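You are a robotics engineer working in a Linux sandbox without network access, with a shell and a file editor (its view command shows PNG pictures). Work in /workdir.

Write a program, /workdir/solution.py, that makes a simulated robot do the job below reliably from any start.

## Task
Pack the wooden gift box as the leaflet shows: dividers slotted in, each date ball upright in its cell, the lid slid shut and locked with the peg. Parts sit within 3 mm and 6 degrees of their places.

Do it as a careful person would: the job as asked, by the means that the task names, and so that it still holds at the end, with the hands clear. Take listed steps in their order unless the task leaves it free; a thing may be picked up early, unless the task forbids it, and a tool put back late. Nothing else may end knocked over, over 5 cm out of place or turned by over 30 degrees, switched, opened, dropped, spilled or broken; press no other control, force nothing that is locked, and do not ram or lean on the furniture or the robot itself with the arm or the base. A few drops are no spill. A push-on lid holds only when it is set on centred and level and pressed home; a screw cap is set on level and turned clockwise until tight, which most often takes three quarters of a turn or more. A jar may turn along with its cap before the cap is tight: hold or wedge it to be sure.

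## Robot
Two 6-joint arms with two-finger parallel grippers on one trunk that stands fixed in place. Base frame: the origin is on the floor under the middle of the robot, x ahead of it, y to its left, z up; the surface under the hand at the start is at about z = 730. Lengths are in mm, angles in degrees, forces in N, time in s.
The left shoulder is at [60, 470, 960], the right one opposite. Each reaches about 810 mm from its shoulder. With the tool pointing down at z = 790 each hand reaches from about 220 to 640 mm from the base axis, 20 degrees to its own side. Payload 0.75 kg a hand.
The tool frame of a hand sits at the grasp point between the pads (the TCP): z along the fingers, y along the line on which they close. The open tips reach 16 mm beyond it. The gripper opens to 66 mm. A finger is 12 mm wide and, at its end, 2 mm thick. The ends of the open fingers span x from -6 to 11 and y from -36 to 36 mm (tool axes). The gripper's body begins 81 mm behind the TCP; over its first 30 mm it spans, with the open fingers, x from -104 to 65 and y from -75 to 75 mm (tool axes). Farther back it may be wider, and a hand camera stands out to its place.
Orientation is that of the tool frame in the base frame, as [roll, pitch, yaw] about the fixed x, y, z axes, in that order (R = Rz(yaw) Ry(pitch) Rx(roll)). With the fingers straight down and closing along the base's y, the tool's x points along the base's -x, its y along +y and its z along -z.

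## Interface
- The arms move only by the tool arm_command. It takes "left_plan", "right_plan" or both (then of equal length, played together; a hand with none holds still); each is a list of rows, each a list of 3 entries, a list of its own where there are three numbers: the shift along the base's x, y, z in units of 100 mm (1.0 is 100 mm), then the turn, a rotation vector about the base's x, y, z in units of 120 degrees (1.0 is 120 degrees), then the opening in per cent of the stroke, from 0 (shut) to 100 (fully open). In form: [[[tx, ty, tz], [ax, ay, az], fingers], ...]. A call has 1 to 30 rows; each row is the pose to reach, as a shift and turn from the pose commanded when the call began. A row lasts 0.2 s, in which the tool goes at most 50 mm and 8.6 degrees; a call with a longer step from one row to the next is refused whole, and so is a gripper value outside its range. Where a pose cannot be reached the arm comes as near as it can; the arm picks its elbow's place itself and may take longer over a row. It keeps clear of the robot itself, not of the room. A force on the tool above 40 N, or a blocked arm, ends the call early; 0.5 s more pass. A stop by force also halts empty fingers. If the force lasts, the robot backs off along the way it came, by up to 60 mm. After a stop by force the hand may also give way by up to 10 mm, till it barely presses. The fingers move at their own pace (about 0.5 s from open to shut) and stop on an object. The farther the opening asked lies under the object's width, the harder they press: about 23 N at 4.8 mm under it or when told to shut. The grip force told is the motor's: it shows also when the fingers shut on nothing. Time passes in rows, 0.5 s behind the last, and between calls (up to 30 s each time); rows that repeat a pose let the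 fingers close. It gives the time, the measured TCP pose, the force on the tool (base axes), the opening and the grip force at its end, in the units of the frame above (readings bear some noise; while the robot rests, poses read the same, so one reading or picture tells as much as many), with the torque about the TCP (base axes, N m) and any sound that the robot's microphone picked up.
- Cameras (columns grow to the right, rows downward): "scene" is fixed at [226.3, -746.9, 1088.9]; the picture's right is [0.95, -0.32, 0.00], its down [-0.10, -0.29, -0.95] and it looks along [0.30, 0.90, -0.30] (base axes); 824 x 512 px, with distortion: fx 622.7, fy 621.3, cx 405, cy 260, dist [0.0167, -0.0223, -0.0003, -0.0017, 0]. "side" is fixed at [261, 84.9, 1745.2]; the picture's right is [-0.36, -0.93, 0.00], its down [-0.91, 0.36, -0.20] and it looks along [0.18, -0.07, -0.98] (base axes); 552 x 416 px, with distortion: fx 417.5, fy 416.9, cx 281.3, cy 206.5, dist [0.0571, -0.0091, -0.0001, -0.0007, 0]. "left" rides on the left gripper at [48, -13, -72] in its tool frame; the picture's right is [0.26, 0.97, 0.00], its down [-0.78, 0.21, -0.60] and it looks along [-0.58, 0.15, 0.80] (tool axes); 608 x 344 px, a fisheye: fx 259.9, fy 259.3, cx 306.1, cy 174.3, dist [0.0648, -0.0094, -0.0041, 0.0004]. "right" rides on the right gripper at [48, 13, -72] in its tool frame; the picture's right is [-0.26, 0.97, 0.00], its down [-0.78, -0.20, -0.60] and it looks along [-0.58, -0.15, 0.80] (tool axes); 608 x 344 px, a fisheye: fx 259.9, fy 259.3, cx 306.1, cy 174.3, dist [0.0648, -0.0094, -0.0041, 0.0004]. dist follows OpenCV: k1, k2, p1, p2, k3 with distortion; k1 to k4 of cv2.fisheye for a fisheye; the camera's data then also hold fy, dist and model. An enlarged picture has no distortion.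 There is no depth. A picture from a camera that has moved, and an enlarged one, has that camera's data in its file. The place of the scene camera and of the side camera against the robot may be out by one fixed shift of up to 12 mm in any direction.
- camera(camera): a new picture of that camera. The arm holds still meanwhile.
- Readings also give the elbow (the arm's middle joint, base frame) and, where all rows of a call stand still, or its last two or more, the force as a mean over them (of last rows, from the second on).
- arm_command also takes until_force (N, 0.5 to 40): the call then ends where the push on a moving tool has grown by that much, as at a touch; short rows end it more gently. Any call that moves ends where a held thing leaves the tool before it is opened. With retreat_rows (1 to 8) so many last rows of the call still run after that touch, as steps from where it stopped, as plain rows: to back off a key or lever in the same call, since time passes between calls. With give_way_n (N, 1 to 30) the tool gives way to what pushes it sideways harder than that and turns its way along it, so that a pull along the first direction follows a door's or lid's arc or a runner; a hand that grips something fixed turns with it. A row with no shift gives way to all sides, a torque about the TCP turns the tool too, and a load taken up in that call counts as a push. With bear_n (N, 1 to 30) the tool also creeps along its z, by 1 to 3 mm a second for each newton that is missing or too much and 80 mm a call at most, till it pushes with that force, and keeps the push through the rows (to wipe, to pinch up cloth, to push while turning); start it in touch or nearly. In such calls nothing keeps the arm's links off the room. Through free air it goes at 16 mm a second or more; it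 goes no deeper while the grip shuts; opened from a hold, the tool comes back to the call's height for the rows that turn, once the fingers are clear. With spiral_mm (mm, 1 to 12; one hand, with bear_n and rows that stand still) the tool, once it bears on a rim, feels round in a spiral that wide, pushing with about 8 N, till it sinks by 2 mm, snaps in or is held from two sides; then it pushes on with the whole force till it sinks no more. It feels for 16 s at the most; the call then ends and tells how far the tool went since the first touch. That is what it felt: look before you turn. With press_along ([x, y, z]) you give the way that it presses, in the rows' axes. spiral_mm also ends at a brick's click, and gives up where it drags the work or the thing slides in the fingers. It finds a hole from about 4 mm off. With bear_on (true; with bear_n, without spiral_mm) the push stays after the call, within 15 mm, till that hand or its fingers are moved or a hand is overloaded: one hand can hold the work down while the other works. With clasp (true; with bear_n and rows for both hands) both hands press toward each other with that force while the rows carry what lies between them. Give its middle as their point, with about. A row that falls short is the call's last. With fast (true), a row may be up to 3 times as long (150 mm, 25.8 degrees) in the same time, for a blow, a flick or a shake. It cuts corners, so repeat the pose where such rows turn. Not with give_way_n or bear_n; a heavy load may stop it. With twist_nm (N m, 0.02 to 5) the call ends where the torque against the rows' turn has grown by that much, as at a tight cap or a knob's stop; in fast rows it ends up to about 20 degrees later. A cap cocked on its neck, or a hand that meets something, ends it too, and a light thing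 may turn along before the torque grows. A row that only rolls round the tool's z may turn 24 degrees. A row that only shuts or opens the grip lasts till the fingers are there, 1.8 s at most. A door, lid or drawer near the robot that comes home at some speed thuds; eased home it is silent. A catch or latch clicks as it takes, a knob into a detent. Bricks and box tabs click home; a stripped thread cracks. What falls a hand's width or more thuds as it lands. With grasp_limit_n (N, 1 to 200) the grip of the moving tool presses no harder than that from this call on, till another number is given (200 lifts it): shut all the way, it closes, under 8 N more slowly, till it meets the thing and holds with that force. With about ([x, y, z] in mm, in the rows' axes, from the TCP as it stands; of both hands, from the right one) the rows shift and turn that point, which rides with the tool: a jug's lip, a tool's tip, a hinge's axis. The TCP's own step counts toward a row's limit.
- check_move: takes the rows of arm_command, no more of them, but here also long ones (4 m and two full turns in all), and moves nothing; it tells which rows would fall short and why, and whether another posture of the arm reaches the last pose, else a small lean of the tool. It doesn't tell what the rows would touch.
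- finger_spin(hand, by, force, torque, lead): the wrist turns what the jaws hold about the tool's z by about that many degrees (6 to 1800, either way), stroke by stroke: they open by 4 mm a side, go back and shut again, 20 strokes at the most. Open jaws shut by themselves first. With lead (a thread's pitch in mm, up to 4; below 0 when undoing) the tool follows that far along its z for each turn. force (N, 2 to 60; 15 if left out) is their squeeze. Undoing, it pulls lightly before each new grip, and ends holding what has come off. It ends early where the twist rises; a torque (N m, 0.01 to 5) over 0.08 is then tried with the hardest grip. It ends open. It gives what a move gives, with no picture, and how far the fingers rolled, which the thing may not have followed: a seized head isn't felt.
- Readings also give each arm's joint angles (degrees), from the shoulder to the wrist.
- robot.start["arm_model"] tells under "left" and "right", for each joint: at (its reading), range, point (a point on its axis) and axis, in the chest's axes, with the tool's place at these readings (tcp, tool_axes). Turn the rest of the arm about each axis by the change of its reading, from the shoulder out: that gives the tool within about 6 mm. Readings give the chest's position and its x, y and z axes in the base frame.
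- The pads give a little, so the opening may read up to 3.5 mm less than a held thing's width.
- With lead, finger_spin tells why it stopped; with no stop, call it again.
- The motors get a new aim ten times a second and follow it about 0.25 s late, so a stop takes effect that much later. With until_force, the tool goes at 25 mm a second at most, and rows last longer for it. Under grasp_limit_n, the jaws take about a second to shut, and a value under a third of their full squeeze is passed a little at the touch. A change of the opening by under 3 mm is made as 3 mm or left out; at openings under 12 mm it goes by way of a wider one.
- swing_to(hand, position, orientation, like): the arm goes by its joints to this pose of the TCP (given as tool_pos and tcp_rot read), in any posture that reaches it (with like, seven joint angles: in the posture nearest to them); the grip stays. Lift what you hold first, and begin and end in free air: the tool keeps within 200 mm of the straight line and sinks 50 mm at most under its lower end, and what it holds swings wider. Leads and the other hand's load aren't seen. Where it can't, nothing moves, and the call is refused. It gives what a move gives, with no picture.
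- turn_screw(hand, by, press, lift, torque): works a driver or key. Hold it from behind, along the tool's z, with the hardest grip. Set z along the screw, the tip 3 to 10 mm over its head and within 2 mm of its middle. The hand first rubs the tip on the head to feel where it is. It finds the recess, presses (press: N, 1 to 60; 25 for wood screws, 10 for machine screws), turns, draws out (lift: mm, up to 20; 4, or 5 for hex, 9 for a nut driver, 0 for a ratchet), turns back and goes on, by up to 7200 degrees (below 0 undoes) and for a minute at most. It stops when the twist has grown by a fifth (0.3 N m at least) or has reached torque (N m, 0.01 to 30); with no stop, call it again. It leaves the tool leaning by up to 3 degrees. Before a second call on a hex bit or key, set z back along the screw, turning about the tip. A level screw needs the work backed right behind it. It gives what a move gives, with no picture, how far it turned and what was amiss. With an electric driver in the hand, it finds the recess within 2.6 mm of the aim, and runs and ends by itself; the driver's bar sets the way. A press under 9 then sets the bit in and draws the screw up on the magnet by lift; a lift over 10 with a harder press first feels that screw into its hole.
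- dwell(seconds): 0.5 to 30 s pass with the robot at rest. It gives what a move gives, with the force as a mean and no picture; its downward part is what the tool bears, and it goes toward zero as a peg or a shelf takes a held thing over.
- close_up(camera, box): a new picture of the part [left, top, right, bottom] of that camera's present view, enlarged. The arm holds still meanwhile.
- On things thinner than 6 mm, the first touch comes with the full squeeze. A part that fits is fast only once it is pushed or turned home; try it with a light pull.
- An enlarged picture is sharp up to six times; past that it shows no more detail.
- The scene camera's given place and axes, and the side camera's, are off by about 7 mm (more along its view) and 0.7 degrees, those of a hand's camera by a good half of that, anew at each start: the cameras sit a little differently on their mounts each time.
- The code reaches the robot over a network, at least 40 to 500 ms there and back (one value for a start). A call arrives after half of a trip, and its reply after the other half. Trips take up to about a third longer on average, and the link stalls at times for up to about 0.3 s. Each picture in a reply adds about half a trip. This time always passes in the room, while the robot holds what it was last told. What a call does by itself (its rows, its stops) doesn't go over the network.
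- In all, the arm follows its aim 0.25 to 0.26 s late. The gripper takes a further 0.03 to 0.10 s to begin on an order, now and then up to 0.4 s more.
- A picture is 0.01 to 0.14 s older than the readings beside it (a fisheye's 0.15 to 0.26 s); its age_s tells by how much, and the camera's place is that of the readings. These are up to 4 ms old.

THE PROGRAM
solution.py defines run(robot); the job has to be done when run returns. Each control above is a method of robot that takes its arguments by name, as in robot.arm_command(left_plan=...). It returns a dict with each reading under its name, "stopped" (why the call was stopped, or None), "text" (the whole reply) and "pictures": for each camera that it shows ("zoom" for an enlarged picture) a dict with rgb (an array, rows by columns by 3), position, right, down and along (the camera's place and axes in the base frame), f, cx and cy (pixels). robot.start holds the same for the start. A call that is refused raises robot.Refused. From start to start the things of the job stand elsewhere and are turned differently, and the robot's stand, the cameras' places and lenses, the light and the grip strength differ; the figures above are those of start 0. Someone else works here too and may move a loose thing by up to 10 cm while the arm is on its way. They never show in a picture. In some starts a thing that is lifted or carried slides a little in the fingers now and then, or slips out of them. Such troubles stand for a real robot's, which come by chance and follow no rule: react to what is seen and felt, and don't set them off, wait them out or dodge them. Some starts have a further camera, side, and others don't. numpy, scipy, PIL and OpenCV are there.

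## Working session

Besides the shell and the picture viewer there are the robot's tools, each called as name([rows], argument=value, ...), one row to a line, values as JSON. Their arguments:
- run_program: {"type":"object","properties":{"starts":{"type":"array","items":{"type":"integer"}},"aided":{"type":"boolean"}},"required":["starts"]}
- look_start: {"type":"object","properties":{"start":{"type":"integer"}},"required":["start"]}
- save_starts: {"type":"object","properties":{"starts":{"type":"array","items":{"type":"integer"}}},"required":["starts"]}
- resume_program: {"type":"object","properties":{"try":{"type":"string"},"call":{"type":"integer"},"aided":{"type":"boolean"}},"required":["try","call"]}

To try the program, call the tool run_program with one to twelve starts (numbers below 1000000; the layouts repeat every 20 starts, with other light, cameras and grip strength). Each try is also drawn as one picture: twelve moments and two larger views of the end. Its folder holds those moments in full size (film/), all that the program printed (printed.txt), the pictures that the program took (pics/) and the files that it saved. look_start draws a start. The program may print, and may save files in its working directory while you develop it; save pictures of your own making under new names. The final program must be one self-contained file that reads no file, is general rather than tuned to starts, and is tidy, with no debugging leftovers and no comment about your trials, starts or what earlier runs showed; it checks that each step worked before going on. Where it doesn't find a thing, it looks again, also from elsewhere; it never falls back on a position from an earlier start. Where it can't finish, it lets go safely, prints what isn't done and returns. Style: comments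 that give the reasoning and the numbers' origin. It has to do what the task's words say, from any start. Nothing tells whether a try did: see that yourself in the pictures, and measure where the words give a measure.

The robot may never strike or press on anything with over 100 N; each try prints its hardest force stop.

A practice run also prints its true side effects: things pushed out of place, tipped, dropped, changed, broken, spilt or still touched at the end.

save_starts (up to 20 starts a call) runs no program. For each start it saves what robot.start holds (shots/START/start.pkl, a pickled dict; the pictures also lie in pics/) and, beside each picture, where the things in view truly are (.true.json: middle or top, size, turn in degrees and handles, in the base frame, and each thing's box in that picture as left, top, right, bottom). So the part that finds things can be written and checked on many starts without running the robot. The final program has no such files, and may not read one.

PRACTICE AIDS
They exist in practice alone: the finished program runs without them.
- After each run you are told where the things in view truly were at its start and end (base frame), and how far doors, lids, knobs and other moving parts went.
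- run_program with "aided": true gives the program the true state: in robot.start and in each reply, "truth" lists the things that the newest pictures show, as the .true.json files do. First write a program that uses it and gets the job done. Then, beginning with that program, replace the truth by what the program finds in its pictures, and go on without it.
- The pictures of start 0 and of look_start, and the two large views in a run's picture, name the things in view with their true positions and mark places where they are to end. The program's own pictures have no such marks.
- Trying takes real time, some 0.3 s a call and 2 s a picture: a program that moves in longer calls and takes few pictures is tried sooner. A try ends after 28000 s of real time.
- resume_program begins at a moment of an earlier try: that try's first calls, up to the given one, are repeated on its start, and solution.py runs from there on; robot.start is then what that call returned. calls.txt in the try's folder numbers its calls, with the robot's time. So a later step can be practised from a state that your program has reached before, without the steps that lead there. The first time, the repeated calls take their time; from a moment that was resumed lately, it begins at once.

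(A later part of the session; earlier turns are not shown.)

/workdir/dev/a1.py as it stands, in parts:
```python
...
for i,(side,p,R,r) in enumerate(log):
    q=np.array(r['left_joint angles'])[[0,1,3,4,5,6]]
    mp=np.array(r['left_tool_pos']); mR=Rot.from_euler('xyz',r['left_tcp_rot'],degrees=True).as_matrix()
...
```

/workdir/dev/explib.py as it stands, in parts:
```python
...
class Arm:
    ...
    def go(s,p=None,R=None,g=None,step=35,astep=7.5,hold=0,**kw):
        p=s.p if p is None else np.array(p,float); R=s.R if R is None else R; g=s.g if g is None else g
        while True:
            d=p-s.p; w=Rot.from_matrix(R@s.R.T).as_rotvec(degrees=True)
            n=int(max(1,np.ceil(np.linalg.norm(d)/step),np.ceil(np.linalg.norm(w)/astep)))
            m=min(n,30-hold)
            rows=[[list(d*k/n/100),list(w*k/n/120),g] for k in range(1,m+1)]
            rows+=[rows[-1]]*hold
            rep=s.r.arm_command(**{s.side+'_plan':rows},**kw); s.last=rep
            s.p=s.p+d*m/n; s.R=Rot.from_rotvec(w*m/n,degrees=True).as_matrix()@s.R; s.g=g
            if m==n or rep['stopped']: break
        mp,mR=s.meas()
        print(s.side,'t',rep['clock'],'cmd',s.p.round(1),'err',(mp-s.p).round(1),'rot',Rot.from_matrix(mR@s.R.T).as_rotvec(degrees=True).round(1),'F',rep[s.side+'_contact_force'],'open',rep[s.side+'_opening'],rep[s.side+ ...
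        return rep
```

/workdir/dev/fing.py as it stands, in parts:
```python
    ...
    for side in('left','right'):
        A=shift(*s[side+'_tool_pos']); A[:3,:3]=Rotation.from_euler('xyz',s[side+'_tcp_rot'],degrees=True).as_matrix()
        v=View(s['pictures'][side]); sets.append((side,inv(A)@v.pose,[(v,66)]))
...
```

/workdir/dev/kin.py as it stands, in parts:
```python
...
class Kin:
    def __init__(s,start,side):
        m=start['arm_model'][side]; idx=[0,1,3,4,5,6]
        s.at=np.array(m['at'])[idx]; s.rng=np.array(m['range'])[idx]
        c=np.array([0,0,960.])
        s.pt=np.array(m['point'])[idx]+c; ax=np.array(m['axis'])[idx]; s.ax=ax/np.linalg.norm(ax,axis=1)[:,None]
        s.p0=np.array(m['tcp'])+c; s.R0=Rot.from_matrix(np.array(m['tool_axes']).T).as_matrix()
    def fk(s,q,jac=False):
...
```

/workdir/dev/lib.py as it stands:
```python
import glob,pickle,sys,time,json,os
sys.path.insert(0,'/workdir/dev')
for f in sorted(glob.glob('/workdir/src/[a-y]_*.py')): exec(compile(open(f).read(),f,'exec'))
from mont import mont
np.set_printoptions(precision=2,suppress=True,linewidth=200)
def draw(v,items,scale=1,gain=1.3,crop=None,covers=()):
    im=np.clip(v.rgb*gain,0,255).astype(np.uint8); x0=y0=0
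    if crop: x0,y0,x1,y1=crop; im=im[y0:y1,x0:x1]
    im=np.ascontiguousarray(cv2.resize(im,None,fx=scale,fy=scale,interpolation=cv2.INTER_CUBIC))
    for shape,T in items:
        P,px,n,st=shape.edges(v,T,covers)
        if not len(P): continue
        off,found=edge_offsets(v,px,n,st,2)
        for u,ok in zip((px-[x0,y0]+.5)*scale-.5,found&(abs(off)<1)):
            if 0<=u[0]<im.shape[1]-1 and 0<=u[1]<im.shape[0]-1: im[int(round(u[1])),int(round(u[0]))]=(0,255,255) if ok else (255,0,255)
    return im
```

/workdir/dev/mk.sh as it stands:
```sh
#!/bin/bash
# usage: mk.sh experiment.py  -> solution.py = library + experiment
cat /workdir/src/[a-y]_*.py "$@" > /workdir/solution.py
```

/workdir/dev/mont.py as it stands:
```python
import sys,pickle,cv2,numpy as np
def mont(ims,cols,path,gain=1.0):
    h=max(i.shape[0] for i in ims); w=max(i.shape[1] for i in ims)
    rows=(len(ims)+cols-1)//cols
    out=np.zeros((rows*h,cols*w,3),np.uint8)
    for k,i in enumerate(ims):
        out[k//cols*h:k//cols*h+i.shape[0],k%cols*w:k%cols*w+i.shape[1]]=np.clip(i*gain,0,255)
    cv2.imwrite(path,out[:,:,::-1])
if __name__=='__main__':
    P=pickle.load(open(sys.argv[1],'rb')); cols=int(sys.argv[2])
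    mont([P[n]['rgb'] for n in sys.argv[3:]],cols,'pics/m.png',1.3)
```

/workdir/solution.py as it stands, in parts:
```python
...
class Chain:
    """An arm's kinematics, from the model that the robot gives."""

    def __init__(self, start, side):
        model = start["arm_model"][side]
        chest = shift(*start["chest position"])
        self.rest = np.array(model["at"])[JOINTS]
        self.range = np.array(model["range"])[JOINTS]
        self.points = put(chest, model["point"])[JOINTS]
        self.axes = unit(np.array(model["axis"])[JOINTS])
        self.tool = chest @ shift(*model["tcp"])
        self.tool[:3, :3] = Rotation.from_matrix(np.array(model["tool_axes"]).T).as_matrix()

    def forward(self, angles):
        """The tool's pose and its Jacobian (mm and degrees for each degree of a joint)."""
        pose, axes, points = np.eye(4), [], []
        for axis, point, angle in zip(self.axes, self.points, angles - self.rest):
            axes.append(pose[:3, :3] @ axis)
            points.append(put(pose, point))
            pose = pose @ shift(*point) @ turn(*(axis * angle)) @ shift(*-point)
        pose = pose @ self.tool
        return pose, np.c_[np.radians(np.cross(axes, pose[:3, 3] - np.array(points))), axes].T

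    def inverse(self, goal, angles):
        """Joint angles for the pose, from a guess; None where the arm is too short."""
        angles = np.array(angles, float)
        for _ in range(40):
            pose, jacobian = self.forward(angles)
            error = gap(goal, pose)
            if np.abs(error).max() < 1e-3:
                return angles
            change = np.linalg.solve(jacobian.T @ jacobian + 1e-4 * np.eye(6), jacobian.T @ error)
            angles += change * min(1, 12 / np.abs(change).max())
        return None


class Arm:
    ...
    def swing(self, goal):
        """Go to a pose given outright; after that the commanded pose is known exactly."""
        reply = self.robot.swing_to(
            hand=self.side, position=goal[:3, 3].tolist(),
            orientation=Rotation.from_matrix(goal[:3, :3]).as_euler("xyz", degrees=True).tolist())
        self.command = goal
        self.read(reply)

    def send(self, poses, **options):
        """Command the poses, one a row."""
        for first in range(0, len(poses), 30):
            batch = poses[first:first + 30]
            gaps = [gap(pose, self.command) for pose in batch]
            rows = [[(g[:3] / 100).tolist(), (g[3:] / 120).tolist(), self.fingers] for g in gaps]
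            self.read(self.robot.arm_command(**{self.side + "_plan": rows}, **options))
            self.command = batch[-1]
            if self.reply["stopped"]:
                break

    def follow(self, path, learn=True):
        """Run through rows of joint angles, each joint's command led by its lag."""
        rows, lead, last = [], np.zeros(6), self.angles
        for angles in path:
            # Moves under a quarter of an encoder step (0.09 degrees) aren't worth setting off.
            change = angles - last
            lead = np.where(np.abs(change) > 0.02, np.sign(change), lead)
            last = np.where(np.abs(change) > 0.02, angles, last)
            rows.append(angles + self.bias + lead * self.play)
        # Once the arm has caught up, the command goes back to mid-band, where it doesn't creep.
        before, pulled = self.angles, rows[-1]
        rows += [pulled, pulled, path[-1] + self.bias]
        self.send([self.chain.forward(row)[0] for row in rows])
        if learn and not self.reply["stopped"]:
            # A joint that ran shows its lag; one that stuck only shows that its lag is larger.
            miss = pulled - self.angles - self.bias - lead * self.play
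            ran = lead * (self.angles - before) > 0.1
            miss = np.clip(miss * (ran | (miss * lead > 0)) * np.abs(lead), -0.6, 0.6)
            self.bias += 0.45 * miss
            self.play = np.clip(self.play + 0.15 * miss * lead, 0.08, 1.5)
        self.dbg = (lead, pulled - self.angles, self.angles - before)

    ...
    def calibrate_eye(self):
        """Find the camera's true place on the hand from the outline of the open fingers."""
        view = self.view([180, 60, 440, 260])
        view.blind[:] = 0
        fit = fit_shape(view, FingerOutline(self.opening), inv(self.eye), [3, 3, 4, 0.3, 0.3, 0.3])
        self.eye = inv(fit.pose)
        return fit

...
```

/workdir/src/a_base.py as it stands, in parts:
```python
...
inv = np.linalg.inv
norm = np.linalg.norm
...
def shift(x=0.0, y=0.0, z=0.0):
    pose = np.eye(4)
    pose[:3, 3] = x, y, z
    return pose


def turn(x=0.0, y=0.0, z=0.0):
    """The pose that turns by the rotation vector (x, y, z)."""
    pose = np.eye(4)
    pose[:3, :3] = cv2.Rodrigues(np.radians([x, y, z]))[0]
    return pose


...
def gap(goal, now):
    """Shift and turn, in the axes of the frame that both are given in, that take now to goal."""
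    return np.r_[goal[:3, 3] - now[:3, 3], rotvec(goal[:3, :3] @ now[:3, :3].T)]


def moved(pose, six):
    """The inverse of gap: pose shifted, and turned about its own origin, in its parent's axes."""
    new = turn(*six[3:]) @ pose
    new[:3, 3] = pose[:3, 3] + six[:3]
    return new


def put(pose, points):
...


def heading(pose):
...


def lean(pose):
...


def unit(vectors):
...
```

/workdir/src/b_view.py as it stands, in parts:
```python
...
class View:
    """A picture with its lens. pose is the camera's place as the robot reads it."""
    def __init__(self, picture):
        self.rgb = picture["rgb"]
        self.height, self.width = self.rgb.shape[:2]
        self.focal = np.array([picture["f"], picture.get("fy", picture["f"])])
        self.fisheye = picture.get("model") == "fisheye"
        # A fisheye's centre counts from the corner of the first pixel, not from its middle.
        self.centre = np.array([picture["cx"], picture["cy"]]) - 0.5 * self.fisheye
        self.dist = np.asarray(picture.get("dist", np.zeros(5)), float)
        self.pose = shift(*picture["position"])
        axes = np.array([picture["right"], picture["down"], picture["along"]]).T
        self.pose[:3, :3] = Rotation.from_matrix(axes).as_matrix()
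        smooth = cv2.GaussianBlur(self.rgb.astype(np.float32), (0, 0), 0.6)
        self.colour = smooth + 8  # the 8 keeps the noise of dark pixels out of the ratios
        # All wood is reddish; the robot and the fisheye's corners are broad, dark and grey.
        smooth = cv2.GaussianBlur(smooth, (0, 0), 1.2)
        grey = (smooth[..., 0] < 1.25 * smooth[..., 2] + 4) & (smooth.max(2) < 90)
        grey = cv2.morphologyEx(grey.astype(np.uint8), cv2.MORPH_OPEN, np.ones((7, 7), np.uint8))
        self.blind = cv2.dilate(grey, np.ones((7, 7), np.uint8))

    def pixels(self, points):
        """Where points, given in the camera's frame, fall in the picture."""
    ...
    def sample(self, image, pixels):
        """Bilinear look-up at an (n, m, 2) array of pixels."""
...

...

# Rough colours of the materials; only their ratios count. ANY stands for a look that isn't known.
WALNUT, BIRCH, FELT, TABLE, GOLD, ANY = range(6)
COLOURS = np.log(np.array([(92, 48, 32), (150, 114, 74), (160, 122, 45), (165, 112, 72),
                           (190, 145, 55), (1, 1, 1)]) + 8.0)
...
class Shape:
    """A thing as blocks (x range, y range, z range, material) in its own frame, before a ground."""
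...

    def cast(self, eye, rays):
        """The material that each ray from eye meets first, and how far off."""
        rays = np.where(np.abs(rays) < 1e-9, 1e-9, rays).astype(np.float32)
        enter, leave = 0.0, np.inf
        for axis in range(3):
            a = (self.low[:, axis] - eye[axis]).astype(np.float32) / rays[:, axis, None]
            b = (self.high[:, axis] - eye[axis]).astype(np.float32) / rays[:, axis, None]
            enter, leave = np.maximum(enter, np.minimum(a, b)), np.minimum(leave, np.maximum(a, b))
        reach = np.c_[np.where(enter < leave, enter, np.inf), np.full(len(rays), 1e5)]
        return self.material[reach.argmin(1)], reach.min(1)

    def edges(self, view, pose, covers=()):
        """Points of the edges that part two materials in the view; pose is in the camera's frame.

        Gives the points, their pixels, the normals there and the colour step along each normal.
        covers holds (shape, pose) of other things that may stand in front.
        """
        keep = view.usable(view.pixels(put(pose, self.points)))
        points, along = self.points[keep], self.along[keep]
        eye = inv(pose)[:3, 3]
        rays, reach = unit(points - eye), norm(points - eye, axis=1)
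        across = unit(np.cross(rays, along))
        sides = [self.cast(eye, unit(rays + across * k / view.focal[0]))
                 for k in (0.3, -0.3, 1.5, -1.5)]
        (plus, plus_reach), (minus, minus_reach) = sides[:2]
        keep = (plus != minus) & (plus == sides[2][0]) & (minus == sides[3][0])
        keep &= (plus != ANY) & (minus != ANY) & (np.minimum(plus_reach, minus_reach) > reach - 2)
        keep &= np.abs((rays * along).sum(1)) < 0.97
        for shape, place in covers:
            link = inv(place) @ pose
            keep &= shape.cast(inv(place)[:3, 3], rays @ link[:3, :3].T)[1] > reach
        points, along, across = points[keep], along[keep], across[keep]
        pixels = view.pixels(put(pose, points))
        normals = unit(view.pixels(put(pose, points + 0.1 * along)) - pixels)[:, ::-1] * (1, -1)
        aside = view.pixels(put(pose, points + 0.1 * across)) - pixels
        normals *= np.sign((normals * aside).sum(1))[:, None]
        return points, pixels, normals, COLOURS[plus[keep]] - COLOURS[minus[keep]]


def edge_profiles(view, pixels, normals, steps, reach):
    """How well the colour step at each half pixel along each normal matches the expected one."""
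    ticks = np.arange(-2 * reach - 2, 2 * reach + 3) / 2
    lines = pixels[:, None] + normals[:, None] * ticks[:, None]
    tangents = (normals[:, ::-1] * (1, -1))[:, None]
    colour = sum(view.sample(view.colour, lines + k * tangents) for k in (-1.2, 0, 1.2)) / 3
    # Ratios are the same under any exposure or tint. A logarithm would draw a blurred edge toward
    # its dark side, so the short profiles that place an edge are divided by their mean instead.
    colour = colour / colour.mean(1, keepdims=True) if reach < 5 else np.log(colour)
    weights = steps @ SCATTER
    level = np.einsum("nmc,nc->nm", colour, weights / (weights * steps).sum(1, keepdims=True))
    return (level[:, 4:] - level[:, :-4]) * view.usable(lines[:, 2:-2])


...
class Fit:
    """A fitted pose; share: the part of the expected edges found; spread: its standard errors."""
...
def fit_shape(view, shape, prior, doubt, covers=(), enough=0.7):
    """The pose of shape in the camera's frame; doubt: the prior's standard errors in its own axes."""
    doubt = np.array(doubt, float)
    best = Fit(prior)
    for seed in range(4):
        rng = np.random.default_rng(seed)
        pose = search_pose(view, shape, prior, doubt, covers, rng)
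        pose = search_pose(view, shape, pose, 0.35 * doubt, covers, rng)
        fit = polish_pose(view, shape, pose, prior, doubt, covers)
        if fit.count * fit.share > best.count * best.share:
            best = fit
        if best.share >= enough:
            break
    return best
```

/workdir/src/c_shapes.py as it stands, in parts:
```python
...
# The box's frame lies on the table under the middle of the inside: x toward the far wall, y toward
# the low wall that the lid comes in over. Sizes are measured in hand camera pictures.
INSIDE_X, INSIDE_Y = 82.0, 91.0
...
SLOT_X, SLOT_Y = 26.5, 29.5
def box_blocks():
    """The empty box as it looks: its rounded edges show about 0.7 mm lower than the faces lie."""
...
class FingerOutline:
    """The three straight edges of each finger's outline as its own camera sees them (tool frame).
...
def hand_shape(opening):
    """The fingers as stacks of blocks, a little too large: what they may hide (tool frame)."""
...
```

```bash
cd /workdir; python3 - <<'EOF'
s=open('src/b_view.py').read()
a=s.index('    def cast(self, eye, rays):'); b=s.index('def edge_profiles')
s=s[:a]+'''    def cast(self, eye, rays):
        """The material that each ray from eye meets first, and how far off (own frame)."""
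        rays = np.where(np.abs(rays) < 1e-9, 1e-9, rays).astype(np.float32)
        enter, leave = 0.0, np.inf
        for axis in range(3):
            a = (self.low[:, axis] - eye[axis]).astype(np.float32) / rays[:, axis, None]
            b = (self.high[:, axis] - eye[axis]).astype(np.float32) / rays[:, axis, None]
            enter, leave = np.maximum(enter, np.minimum(a, b)), np.minimum(leave, np.maximum(a, b))
        reach = np.c_[np.where(enter < leave, enter, np.inf), np.full(len(rays), 1e5)]
        return self.material[reach.argmin(1)], reach.min(1)

    def edges(self, view, pose, others=()):
        """Points of the edges that part two materials in the view.

        Gives the points, their pixels, the normals there and the colour step along each normal.
        others holds (shape, pose) of things around; all poses are in the camera's frame.
        """
        keep = view.usable(view.pixels(put(pose, self.points)))
        points, along = self.points[keep], self.along[keep]
        eye = inv(pose)[:3, 3]
        rays, distance = unit(points - eye), norm(points - eye, axis=1)
        across = unit(np.cross(rays, along))
        # Rays just beside an edge, and 1.5 pixels off, tell what is seen on its two sides.
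        beside = np.vstack([unit(rays + across * k / view.focal[0]) for k in (0.3, -0.3, 1.5, -1.5)])
        material, reach = self.cast(eye, beside)
        for shape, place in others:
            link = inv(place) @ pose
            theirs, their_reach = shape.cast(inv(place)[:3, 3], beside @ link[:3, :3].T)
            material = np.where(their_reach < reach, theirs, material)
            reach = np.minimum(reach, their_reach)
        plus, minus, far_plus, far_minus = material.reshape(4, -1)
        keep = (plus != minus) & (plus == far_plus) & (minus == far_minus)
        keep &= (plus != ANY) & (minus != ANY) & (reach.reshape(4, -1)[:2].min(0) > distance - 2)
        keep &= np.abs((rays * along).sum(1)) < 0.97
        points, along, across = points[keep], along[keep], across[keep]
        pixels = view.pixels(put(pose, points))
        normals = unit(view.pixels(put(pose, points + 0.1 * along)) - pixels)[:, ::-1] * (1, -1)
        aside = view.pixels(put(pose, points + 0.1 * across)) - pixels
        normals *= np.sign((normals * aside).sum(1))[:, None]
        return points, pixels, normals, COLOURS[plus[keep]] - COLOURS[minus[keep]]


'''+s[b:]
s=s.replace('covers','others')
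s=s.replace('''        self.blind = cv2.dilate(grey, np.ones((7, 7), np.uint8))
''','''        self.blind = cv2.dilate(grey, np.ones((7, 7), np.uint8))
        self.hands = []  # (shape, pose) of the fingers that may stand in the way
''')
s=s.replace('''

# Rough colours''','''
    def map(self, z, middle, half, step=1.0):
        """The picture laid on the level plane at z: colours, usable cells, and the cells' places."""
        ticks = np.arange(-half, half + 0.1, step)
        places = np.stack(np.meshgrid(middle[0] + ticks, middle[1] + ticks, [z], indexing="ij"), -1)[:, :, 0]
        pixels = self.pixels(put(inv(self.pose), places))
        return self.sample(self.colour, pixels), self.usable(pixels), places

    def on_plane(self, pixels, z):
        """Where the rays through the pixels meet the level plane at z."""
        rays = self.rays(pixels) @ self.pose[:3, :3].T
        return self.pose[:3, 3] + rays * (z - self.pose[2, 3]) / np.minimum(rays[..., 2:], -1e-3)

    def fit(self, shape, prior, doubt, others=(), enough=0.75):
        """The pose of a shape near prior; doubt: the prior's standard errors in its own axes."""
        back = inv(self.pose)
        others = [(other, back @ place) for other, place in list(others) + self.hands]
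        fit = fit_shape(self, shape, back @ prior, doubt, others, enough)
        fit.pose = self.pose @ fit.pose
        return fit


# Rough colours''')
s=s.replace('''    """The pose of shape in the camera's frame; doubt: the prior's standard errors in its own axes."""''','''    """Search, then polish, with new random tries until enough of the edges are found."""''')
open('src/b_view.py','w').write(s)
s=open('src/c_shapes.py').read().replace('covers','others')
s+='''

# A divider's frame lies in the middle of its lower edge, x along it.
DIVIDER_HEIGHT = 24.0


def divider_blocks(long):
    """A 3 mm board with two 4 mm notches: from the top in a long one, from below in a short one."""
    half, notch, solid = (90.5, SLOT_Y, (0, 12)) if long else (81.5, SLOT_X, (12, 24))
    spans = (-half, -notch - 2), (2 - notch, notch - 2), (notch + 2, half)
    return ([(span, (-1.5, 1.5), (0, 24), BIRCH) for span in spans]
            + [((x - 2, x + 2), (-1.5, 1.5), solid, BIRCH) for x in (-notch, notch)])
'''
open('src/c_shapes.py','w').write(s)
EOF
sed -i 's/covers/others/g' dev/lib.py
cat > src/d_arm.py <<'EOF'


# ---------------------------------------------------------------- the arms

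DOWN = turn(y=180)  # the tool with its fingers straight down, closing along y
STROKE = 66.0
JOINTS = [0, 1, 3, 4, 5, 6]  # the third of the seven readings belongs to no joint


class Trouble(Exception):
    """A step can't go on as planned."""


class Chain:
    """An arm's kinematics, from the model that the robot gives."""

    def __init__(self, start, side):
        model = start["arm_model"][side]
        chest = shift(*start["chest position"])
        self.rest = np.array(model["at"])[JOINTS]
        self.range = np.array(model["range"])[JOINTS]
        self.points = put(chest, model["point"])[JOINTS]
        self.axes = unit(np.array(model["axis"])[JOINTS])
        self.tool = chest @ shift(*model["tcp"])
        self.tool[:3, :3] = Rotation.from_matrix(np.array(model["tool_axes"]).T).as_matrix()

    def forward(self, angles):
        """The tool's pose and its Jacobian (mm and degrees for each degree of a joint)."""
        pose, axes, points = np.eye(4), [], []
        for axis, point, angle in zip(self.axes, self.points, angles - self.rest):
            axes.append(pose[:3, :3] @ axis)
            points.append(put(pose, point))
            pose = pose @ shift(*point) @ turn(*(axis * angle)) @ shift(*-point)
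        pose = pose @ self.tool
        return pose, np.c_[np.radians(np.cross(axes, pose[:3, 3] - np.array(points))), axes].T

    def inverse(self, goal, angles):
        """Joint angles for the pose, from a guess; None where the arm is too short."""
        angles = np.array(angles, float)
        for _ in range(40):
            pose, jacobian = self.forward(angles)
            error = gap(goal, pose)
            if np.abs(error).max() < 1e-3:
                return angles
            change = np.linalg.solve(jacobian.T @ jacobian + 1e-4 * np.eye(6), jacobian.T @ error)
            angles += change * min(1, 12 / np.abs(change).max())
        return None


class Arm:
    """One arm, steered joint by joint.

    Two faults of the joints are made up for. Their readings are off by some degrees: offset, found
    from pictures of the box. And each stops short of its command by a lag that depends on the way
    it came: bias and play, learnt from every free move.
    """

    def __init__(self, robot, side):
        self.robot, self.side = robot, side
        self.sign = 1 if side == "left" else -1
        self.chain = Chain(robot.start, side)
        self.offset = np.zeros(6)
        self.play = np.array([0.11, 0.8, 0.35, 0.2, 0.15, 0.15])  # half the dead band, degrees
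        self.bias = np.array([0, -1.1, -0.45, 0, 0, 0])  # its middle: shoulder and elbow sag
        self.fingers = 100.0
        self.read(robot.start)
        self.command = self.pose
        self.eye = inv(self.pose) @ View(robot.start["pictures"][side]).pose

    @property
    def pose(self):
        return self.chain.forward(self.angles + self.offset)[0]

    def read(self, reply):
        self.reply = reply
        told = shift(*reply[self.side + "_tool_pos"])
        told[:3, :3] = Rotation.from_euler("xyz", reply[self.side + "_tcp_rot"], degrees=True).as_matrix()
        # The pose is told more finely than the joint angles are.
        coarse = np.array(reply[self.side + "_joint angles"])[JOINTS]
        fine = self.chain.inverse(told, coarse)
        self.angles = coarse if fine is None else fine
        self.opening = reply[self.side + "_opening"]

    def solve(self, goal, guess=None):
        """Joint readings that put the tool at goal; None if that leaves no room for the lag."""
        guess = self.angles if guess is None else guess
        angles = self.chain.inverse(goal, guess + self.offset)
        if angles is None:
            return None
        angles = angles - self.offset
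        low, high = self.chain.range.T
        # A nearly straight elbow (under 15 degrees) answers small moves with large swings.
        return angles if (angles > low + 3).all() and (angles < high - 2).all() and angles[2] > 15 else None

    def swing(self, goal):
        """Go to a pose given outright; after that the commanded pose is known exactly."""
        reply = self.robot.swing_to(
            hand=self.side, position=goal[:3, 3].tolist(),
            orientation=Rotation.from_matrix(goal[:3, :3]).as_euler("xyz", degrees=True).tolist())
        self.command = goal
        self.read(reply)

    def send(self, poses, **options):
        """Command the poses, one a row."""
        for first in range(0, len(poses), 30):
            batch = poses[first:first + 30]
            gaps = [gap(pose, self.command) for pose in batch]
            rows = [[(g[:3] / 100).tolist(), (g[3:] / 120).tolist(), self.fingers] for g in gaps]
            self.read(self.robot.arm_command(**{self.side + "_plan": rows}, **options))
            self.command = batch[-1]
            if self.reply["stopped"]:
                raise Trouble(f"the {self.side} arm was stopped: {self.reply['stopped']}")

    def follow(self, path, free=True):
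        """Run through rows of joint angles, each joint's command led by its lag."""
        rows, lead, last = [], np.zeros(6), self.angles
        for angles in path:
            # Moves under a quarter of an encoder step (0.09 degrees) aren't worth setting off.
            moving = np.abs(angles - last) > 0.02
            lead = np.where(moving, np.sign(angles - last), lead)
            last = np.where(moving, angles, last)
            rows.append(angles + self.bias + lead * self.play)
        # Once the arm has caught up, the command goes back to mid-band, where it doesn't creep.
        before, pulled = self.angles, rows[-1]
        rows += [pulled, pulled, path[-1] + self.bias]
        self.send([self.chain.forward(row)[0] for row in rows])
        if free:
            # A joint that ran shows its lag; one that stuck only shows that its lag is larger.
            miss = pulled - self.angles - self.bias - lead * self.play
            ran = lead * (self.angles - before) > 0.1
            miss = np.clip(miss * (ran | (miss * lead > 0)) * np.abs(lead), -0.6, 0.6)
            self.bias += 0.45 * miss
            self.play = np.clip(self.play + 0.15 * miss * lead, 0.08, 1.5)

    def move(self, *goals, pace=30.0, free=True):
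        """Go along straight lines through the goals, pace mm or 5 degrees a row at most."""
        path, pose = [self.angles], self.pose
        for goal in goals:
            six = gap(goal, pose)
            count = int(max(1, np.ceil(norm(six[:3]) / pace), np.ceil(norm(six[3:]) / 5)))
            for k in range(1, count + 1):
                path.append(self.solve(moved(pose, six * k / count), path[-1]))
                if path[-1] is None:
                    raise Trouble(f"the {self.side} arm doesn't reach {goal[:3, 3].round()}")
            pose = goal
        self.follow(path[1:], free)

    def settle(self, goal, within=0.5, height=1.0, tries=5):
        """Trim the pose till it is that near to goal, sideways and in height.

        Shoulder and elbow move in jerks of about 1 mm. While the height is right they stay put
        and the wrist trims the place, at the cost of a few tenths of a degree of lean.
        """
        for _ in range(tries):
            pose, jacobian = self.chain.forward(self.angles + self.offset)
            error = gap(goal, pose)
            if norm(error[:2]) < within and abs(error[2]) < height and abs(error[5]) < 0.5 * within:
                return
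            weights = np.array([1, 1, 0.3, 0.5, 0.5, 2])
            joints = [0, 3, 4, 5]
            trim = np.zeros(6)
            trim[joints] = np.linalg.lstsq(jacobian[:, joints] * weights[:, None], error * weights, None)[0]
            left = error - jacobian @ trim
            if abs(left[2]) < height and norm(left[3:]) < 0.8:
                self.follow([self.angles + trim])
            else:
                self.move(goal)

    def grip(self, opening, **options):
        self.fingers = 100 * opening / STROKE
        self.send([self.command] * 3, **options)

    def look(self, box=None):
        """A picture from the hand camera, or an enlarged part of one, at the corrected pose."""
        if box is None:
            view = View(self.robot.camera(camera=self.side)["pictures"][self.side])
        else:
            view = View(self.robot.close_up(camera=self.side, box=box)["pictures"]["zoom"])
        view.pose = self.pose @ self.eye
        view.hands = [(hand_shape(self.opening), self.pose)]
        return view

    def calibrate_eye(self):
        """Find the camera's true place on the hand from the outline of the open fingers."""
        view = self.look([180, 60, 440, 260])  # the part of the picture that holds both tips
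        view.blind[:] = 0
        fit = view.fit(FingerOutline(self.opening), self.pose, [3, 3, 4, 0.3, 0.3, 0.3])
        if fit.share > 0.65:
            self.eye = inv(fit.pose) @ view.pose
        return fit.share > 0.65

    def calibrate_joints(self, sightings, place, trust):
        """Joint offsets under which all sightings show one thing standing level on the table.

        A sighting holds the joint readings, and the fitted pose in the tool's frame with its
        standard errors. place is where the thing is thought to be, to within trust mm.
        """
        def misfit(values):
            thing = place @ shift(*values[6:8]) @ turn(z=values[8])
            # The offsets are known to turn the tool by some degrees yet shift it only by some mm.
            rows = [values[:6] / [1.5, 1, 1, 4, 4, 4], values[6:] / [trust, trust, 0.5 * trust]]
            for angles, seen, spread in sightings:
                tool = self.chain.forward(angles + values[:6])[0]
                rows.append(gap(tool @ seen, thing) / (spread + [0.7, 0.7, 0.7, 0.2, 0.2, 0.2]))
                rows.append(gap(tool, self.chain.forward(angles)[0])[:3] / (8 * len(sightings)))
            return np.concatenate(rows)

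        values = least_squares(misfit, np.r_[self.offset, 0, 0, 0], loss="soft_l1").x
        self.offset = values[:6]
        return place @ shift(*values[6:8]) @ turn(z=values[8])
EOF
cat > src/e_find.py <<'EOF'


# ---------------------------------------------------------------- finding things

TABLE_Z = 730.0
TRAY_Z = 740.0  # top of the tray and of the board


def upright(pose, z):
    """The level pose at height z with the same place and heading."""
    return shift(pose[0, 3], pose[1, 3], z) @ turn(z=heading(pose))


def blobs(mask, least):
    """(area, centre pixel) of the patches of a mask, the largest first."""
    _, _, stats, centres = cv2.connectedComponentsWithStats(mask.astype(np.uint8))
    found = [(area, centre) for area, centre in zip(stats[1:, 4], centres[1:]) if area >= least]
    return sorted(found, key=lambda blob: -blob[0])


def find_box(view, shape, others=()):
    """Look for the box anywhere in a view, from its felt floor: the one broad yellow patch."""
    colour, usable, places = view.map(TABLE_Z + 15, (470, 30), 260, 2.0)
    red, green, blue = np.moveaxis(np.log(colour), -1, 0)
    yellow = 2 * green - red - blue
    # Felt lies about 0.6 above any of the woods in this measure, whatever the camera's tint.
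    felt = usable & (yellow > np.median(yellow[usable]) + 0.3)
    felt = cv2.morphologyEx(felt.astype(np.uint8), cv2.MORPH_OPEN, np.ones((3, 3), np.uint8))
    felt = cv2.morphologyEx(felt, cv2.MORPH_CLOSE, np.ones((9, 9), np.uint8))
    best = Fit(np.eye(4))
    for _, (col, row) in blobs(felt, 800)[:2]:
        x, y, _ = places[int(row), int(col)]
        for angle in (0, -12, 12, -24, 24):
            fit = view.fit(shape, shift(x, y, TABLE_Z) @ turn(z=angle), [12, 12, 10, 3.5, 3.5, 5], others)
            if fit.count * fit.share > best.count * best.share:
                best = fit
            if best.share > 0.78 and best.count > 250:
                return best
    return best


def find_dividers(view, middle):
    """Fits (with whether it is a long one) of the dividers that stand near middle."""
    colour, usable, places = view.map(TRAY_Z + DIVIDER_HEIGHT - 3, middle, 170)
    green = cv2.GaussianBlur(np.log(colour[..., 1]), (0, 0), 1.0)
    size = len(green)
    scores = []
    for angle in range(-30, 31, 2):
        # Turned so that a divider runs along a row, it is a pale ridge about 160 mm long.
        spin = cv2.getRotationMatrix2D((size // 2, size // 2), -angle, 1)
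        turned = cv2.warpAffine(green, spin, (size, size))
        valid = cv2.warpAffine(usable.astype(np.float32), spin, (size, size))
        ridge = turned - np.maximum(np.roll(turned, 10, 0), np.roll(turned, -10, 0))
        score = cv2.blur(np.clip(ridge, -0.1, 0.4) * valid, (171, 1))
        scores.append(cv2.warpAffine(score, spin, (size, size), flags=cv2.WARP_INVERSE_MAP))
    scores = np.array(scores)
    shapes = {long: Shape(divider_blocks(long), WALNUT, 2.0) for long in (True, False)}
    found = []
    while len(found) < 4 and scores.max() > 0.12:
        index, row, col = np.unravel_index(scores.argmax(), scores.shape)
        guess = shift(*places[row, col, :2], TRAY_Z) @ turn(z=90 + 2 * index - 30)
        fits = [(view.fit(shape, guess, [12, 3, 2, 1, 0.5, 1.5], enough=0.9), long)
                for long, shape in shapes.items()]
        fit, long = max(fits, key=lambda pair: pair[0].share)
        if fit.share > 0.6 and fit.count > 60:
            found.append((fit, long))
        local = np.abs(put(inv(guess), places))
        scores[:, (local[..., 0] < 170) & (local[..., 1] < 14)] = 0
    return found
EOF
cat > dev/e3.py <<'EOF'
import pickle
np.set_printoptions(precision=2,suppress=True,linewidth=200)
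def run(robot):
    out={}
    L=Arm(robot,'left'); R=Arm(robot,'right')
    L.swing(shift(440,110,950)@turn(y=10)@DOWN); R.swing(shift(420,-300,900)@DOWN)
    for A in (L,R): print(A.calibrate_eye(),A.eye[:3,3])
    S=Shape(box_blocks())
    def truth(name='box'):
        r=robot.camera(camera='scene'); print([(t['centre'],t['yaw'],t['tilt']) for t in r['truth'] if name in t['name']])
    f=find_box(L.look(),S); sg=[]; W=upright(f.pose,TABLE_Z)
    def sight(A,f,trust):
        sg.append((A.angles,inv(A.pose)@f.pose,f.spread)); Wn=A.calibrate_joints(sg,W,trust); print('%.2f'%f.share,f.count,A.offset,Wn[:3,3],round(heading(Wn),2),gap(A.pose@sg[-1][1],Wn)); return Wn
    W=sight(L,f,50)
    for g in (shift(-110,60,170)@turn(z=-25)@DOWN, shift(-20,150,150)@turn(z=-80)@DOWN,shift(-86,20,130)@turn(x=-15)@turn(z=-90)@DOWN):
        L.move(W@g); W=sight(L,L.look().fit(S,W,[6,6,3,1,1,2]),50)
    truth()
    G=shift(-86,0,47)@turn(x=-15)@turn(z=-90)@DOWN
    L.grip(30); L.move(W@shift(0,0,35)@G); L.move(W@G,pace=12); L.settle(W@G,1.5,2); L.grip(0)
    T=shift(380,28,730)
    L.move(T@inv(W)@L.pose,pace=8,free=False); L.grip(30); L.move(shift(0,0,60)@L.pose); L.grip(66); truth()
    L.move(T@shift(0,90,160)@turn(z=-90)@DOWN); f=L.look().fit(S,T,[5,5,1,.5,.5,3]); W=f.pose; print(f.share,gap(W,T))
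    L.move(shift(390,350,930)@turn(z=-90)@DOWN); v=L.look(); out['rack']=v
    for f,l in find_dividers(v,(390,300)): print(l,'%.2f'%f.share,f.count,f.pose[:3,3],round(heading(f.pose),1),f.spread)
    L.move(shift(400,300,930)@turn(y=20)@DOWN); v=L.look(); out['rack2']=v
    for f,l in find_dividers(v,(390,300)): print(l,'%.2f'%f.share,f.count,f.pose[:3,3],round(heading(f.pose),1),f.spread)
    for v in out.values(): v.hands=[]
    pickle.dump({k:dict(v.__dict__) for k,v in out.items()},open('out.pkl','wb'))
EOF
dev/mk.sh dev/e3.py
cat > dev/a5.py <<'EOF'
from lib import *
S=Shape(box_blocks())
for i in range(20):
    s=pickle.load(open(f'shots/{i}/start.pkl','rb')); t=[t for t in json.load(open(f'shots/{i}/pics/000_scene.true.json'))['things'] if 'box' in t['name']][0]
    W=shift(t['centre'][0],t['centre'][1],730)@turn(z=t['yaw']+90)@shift(0,-2.5,0)
    A=Arm(type('R',(),{'start':s}),'left'); v=View(s['pictures']['left']); v.hands=[(hand_shape(66),A.pose)]
    t0=time.time(); f=find_box(v,S); print(i,'%.2f'%f.share,f.count,gap(f.pose,W).round(1),'%.1fs'%(time.time()-t0))
EOF
python3 dev/a5.py
```

```text
0 0.96 484 [ 4.1 -1.   1.8  0.6 -1.7 -0.2] 0.2s
1 0.83 405 [ 10.5 -16.1   7.4   0.3  -3.2  -4.1] 0.2s
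2 0.91 567 [ -2.6 -28.4  10.7  -4.   -1.3  -0.7] 0.2s
3 0.88 504 [-39.4 -43.2  -6.9  -4.    4.4  -7.1] 0.2s
4 0.90 500 [-4.9 -2.4 -2.7 -2.3  0.9  1. ] 0.2s
5 0.95 566 [-13.9  15.5  -5.9   2.7   2.2  -2.9] 0.2s
6 0.97 533 [27.1  0.9  6.2  3.4 -4.8 -5.3] 0.2s
7 0.97 459 [ 5.1  0.1  3.  -1.6 -0.8  2. ] 2.2s
8 0.86 351 [ -1.6 -11.8   9.1  -0.3  -1.2  -2.2] 0.2s
9 0.95 717 [-3.8 -3.7 -1.4 -1.4  0.4  1. ] 0.2s
10 0.91 571 [ 1.2  8.6  1.3  1.5 -0.5 -1. ] 0.2s
11 0.87 559 [-1.8 17.5  5.9  2.2  0.5  2.3] 0.2s
12 0.86 379 [ 3.4  4.6  8.2  0.5 -1.6  2.2] 0.2s
13 0.92 415 [ 12.6 -30.1  15.8  -2.1  -4.3  -3.3] 0.7s
14 0.96 683 [ 2.6  5.4 -5.7  1.6 -0.   0.1] 0.2s
15 0.89 548 [-22.1  16.4 -20.2  -0.    3.7   4.1] 0.2s
16 0.91 562 [ -9.7 -29.2   0.6  -3.   -0.   -1. ] 0.2s
17 0.91 643 [-0.4 -6.6 -1.4 -0.7 -0.9 -0.4] 0.2s
18 0.94 453 [13.3 -3.9 -0.4  0.9 -2.  -1.8] 0.2s
19 0.92 535 [ 7.9 -4.6  0.7  0.8 -1.  -1.7] 0.2s
```

run_program(starts=[3], aided=true)

```text
start 3: the program ran to its end; ended at 39 s after 27 calls; force stops 0; side effects: none; picture: runs/007_start3/film.png
truly, at the start (base frame, mm): wooden gift box middle [479.0, 50.0, 757.0], turned -89.0 degrees; long divider middle [419.0, 290.0, 752.0], turned -90.0 degrees; short divider middle [355.0, 290.0, 752.0], turned -90.0 degrees; long divider middle [451.0, 290.0, 752.0], turned -90.0 degrees; short divider middle [387.0, 290.0, 752.0], turned -90.0 degrees; coconut date ball middle [448.0, -135.0, 756.0], turned -90.0 degrees; coconut date ball middle [448.0, -205.0, 756.0], turned -90.0 degrees; coconut date ball middle [448.0, -275.0, 756.0], turned -90.0 degrees; pistachio date ball middle [523.0, -135.0, 756.0], turned -90.0 degrees; pistachio date ball middle [523.0, -205.0, 756.0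], turned -90.0 degrees; pistachio date ball middle [523.0, -275.0, 756.0], turned -90.0 degrees; cocoa date ball middle [598.0, -135.0, 756.0], turned -90.0 degrees; cocoa date ball middle [598.0, -205.0, 756.0], turned -90.0 degrees; cocoa date ball middle [598.0, -275.0, 756.0], turned -90.0 degrees; sliding window lid middle [570.0, 290.0, 757.0], turned -90.0 degrees; brass peg middle [383.0, -291.0, 760.0], turned -90.0 degrees
truly, at the end (base frame, mm): wooden gift box middle [386.0, 26.0, 757.0], turned -90.0 degrees; long divider middle [419.0, 290.0, 752.0], turned -90.0 degrees; short divider middle [355.0, 290.0, 752.0], turned -90.0 degrees; long divider middle [451.0, 290.0, 752.0], turned -90.0 degrees; short divider middle [387.0, 290.0, 752.0], turned -90.0 degrees; coconut date ball middle [448.0, -135.0, 756.0], turned -90.0 degrees; coconut date ball middle [448.0, -205.0, 756.0], turned -90.0 degrees; coconut date ball middle [448.0, -275.0, 756.0], turned -90.0 degrees; pistachio date ball middle [523.0, -135.0, 756.0], turned -90.0 degrees; pistachio date ball middle [523.0, -205.0, 756.0], turned -90.0 degrees; pistachio date ball middle [523.0, -275.0, 756.0], turned -90.0 degrees; cocoa date ball middle [598.0, -135.0, 756.0], turned -90.0 degrees; cocoa date ball middle [598.0, -205.0, 756.0], turned -90.0 degrees; cocoa date ball middle [598.0, -275.0, 756.0], turned -90.0 degrees; sliding window lid middle [570.0, 290.0, 757.0], turned -90.0 degrees; brass peg middle [383.0, -291.0, 760.0], turned -90.0 degrees
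True [ 50.62 -15.77 -72.3 ]
True [ 49.95  17.44 -77.17]
0.79 372 [ 2.1   0.41  0.15 -6.61  0.58  1.01] [467.31  47.85 730.  ] -6.09 [ 0.    0.01  0.08 -0.08  0.04 -0.  ]
0.85 475 [ 1.35  0.31  0.32 -5.4   0.83  8.53] [476.12  55.75 730.  ] 2.04 [-0.95 -0.46  0.26 -0.27  0.18 -0.02]
0.91 606 [ 1.08  0.31  0.32 -5.59  0.77  7.78] [477.9   56.51 730.  ] 1.44 [-0.24 -0.54 -0.18 -0.44  0.48 -0.16]
0.88 406 [ 0.86  0.37  0.26 -5.64  0.8   7.51] [479.03  58.01 730.  ] 1.43 [-0.19  0.07  0.79 -0.12  0.17  0.14]
[([479.0, 50.0, 757.0], -89.0, 0)]
[([386.0, 26.0, 757.0], -90.0, 0)]
0.8989280245022971 [ 7.03  5.    1.33 -0.42  0.21  1.17]
True 0.95 105 [416.46 301.23 739.84] 91.1 [0.75 0.46 1.66 0.88 0.49 0.14]
True 0.90 195 [448.18 301.94 739.57] 91.1 [0.43 0.36 1.3  0.41 0.45 0.16]
False 1.00 100 [384.75 302.97 740.02] 91.1 [1.69 0.43 1.93 0.99 0.49 0.12]
False 0.95 96 [352.78 302.39 740.39] 91.0 [1.36 0.45 1.81 0.97 0.48 0.14]
False 1.00 91 [352.26 299.94 738.63] 90.8 [0.56 0.45 1.39 0.99 0.5  0.14]
False 0.98 97 [384.38 301.19 739.35] 90.8 [0.79 0.43 1.77 0.99 0.5  0.12]
True 0.95 173 [447.85 300.99 739.3 ] 90.7 [0.46 0.4  1.46 0.44 0.47 0.17]
False 0.96 78 [416.07 308.44 740.09] 90.8 [0.96 0.52 1.91 0.99 0.49 0.18]
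```

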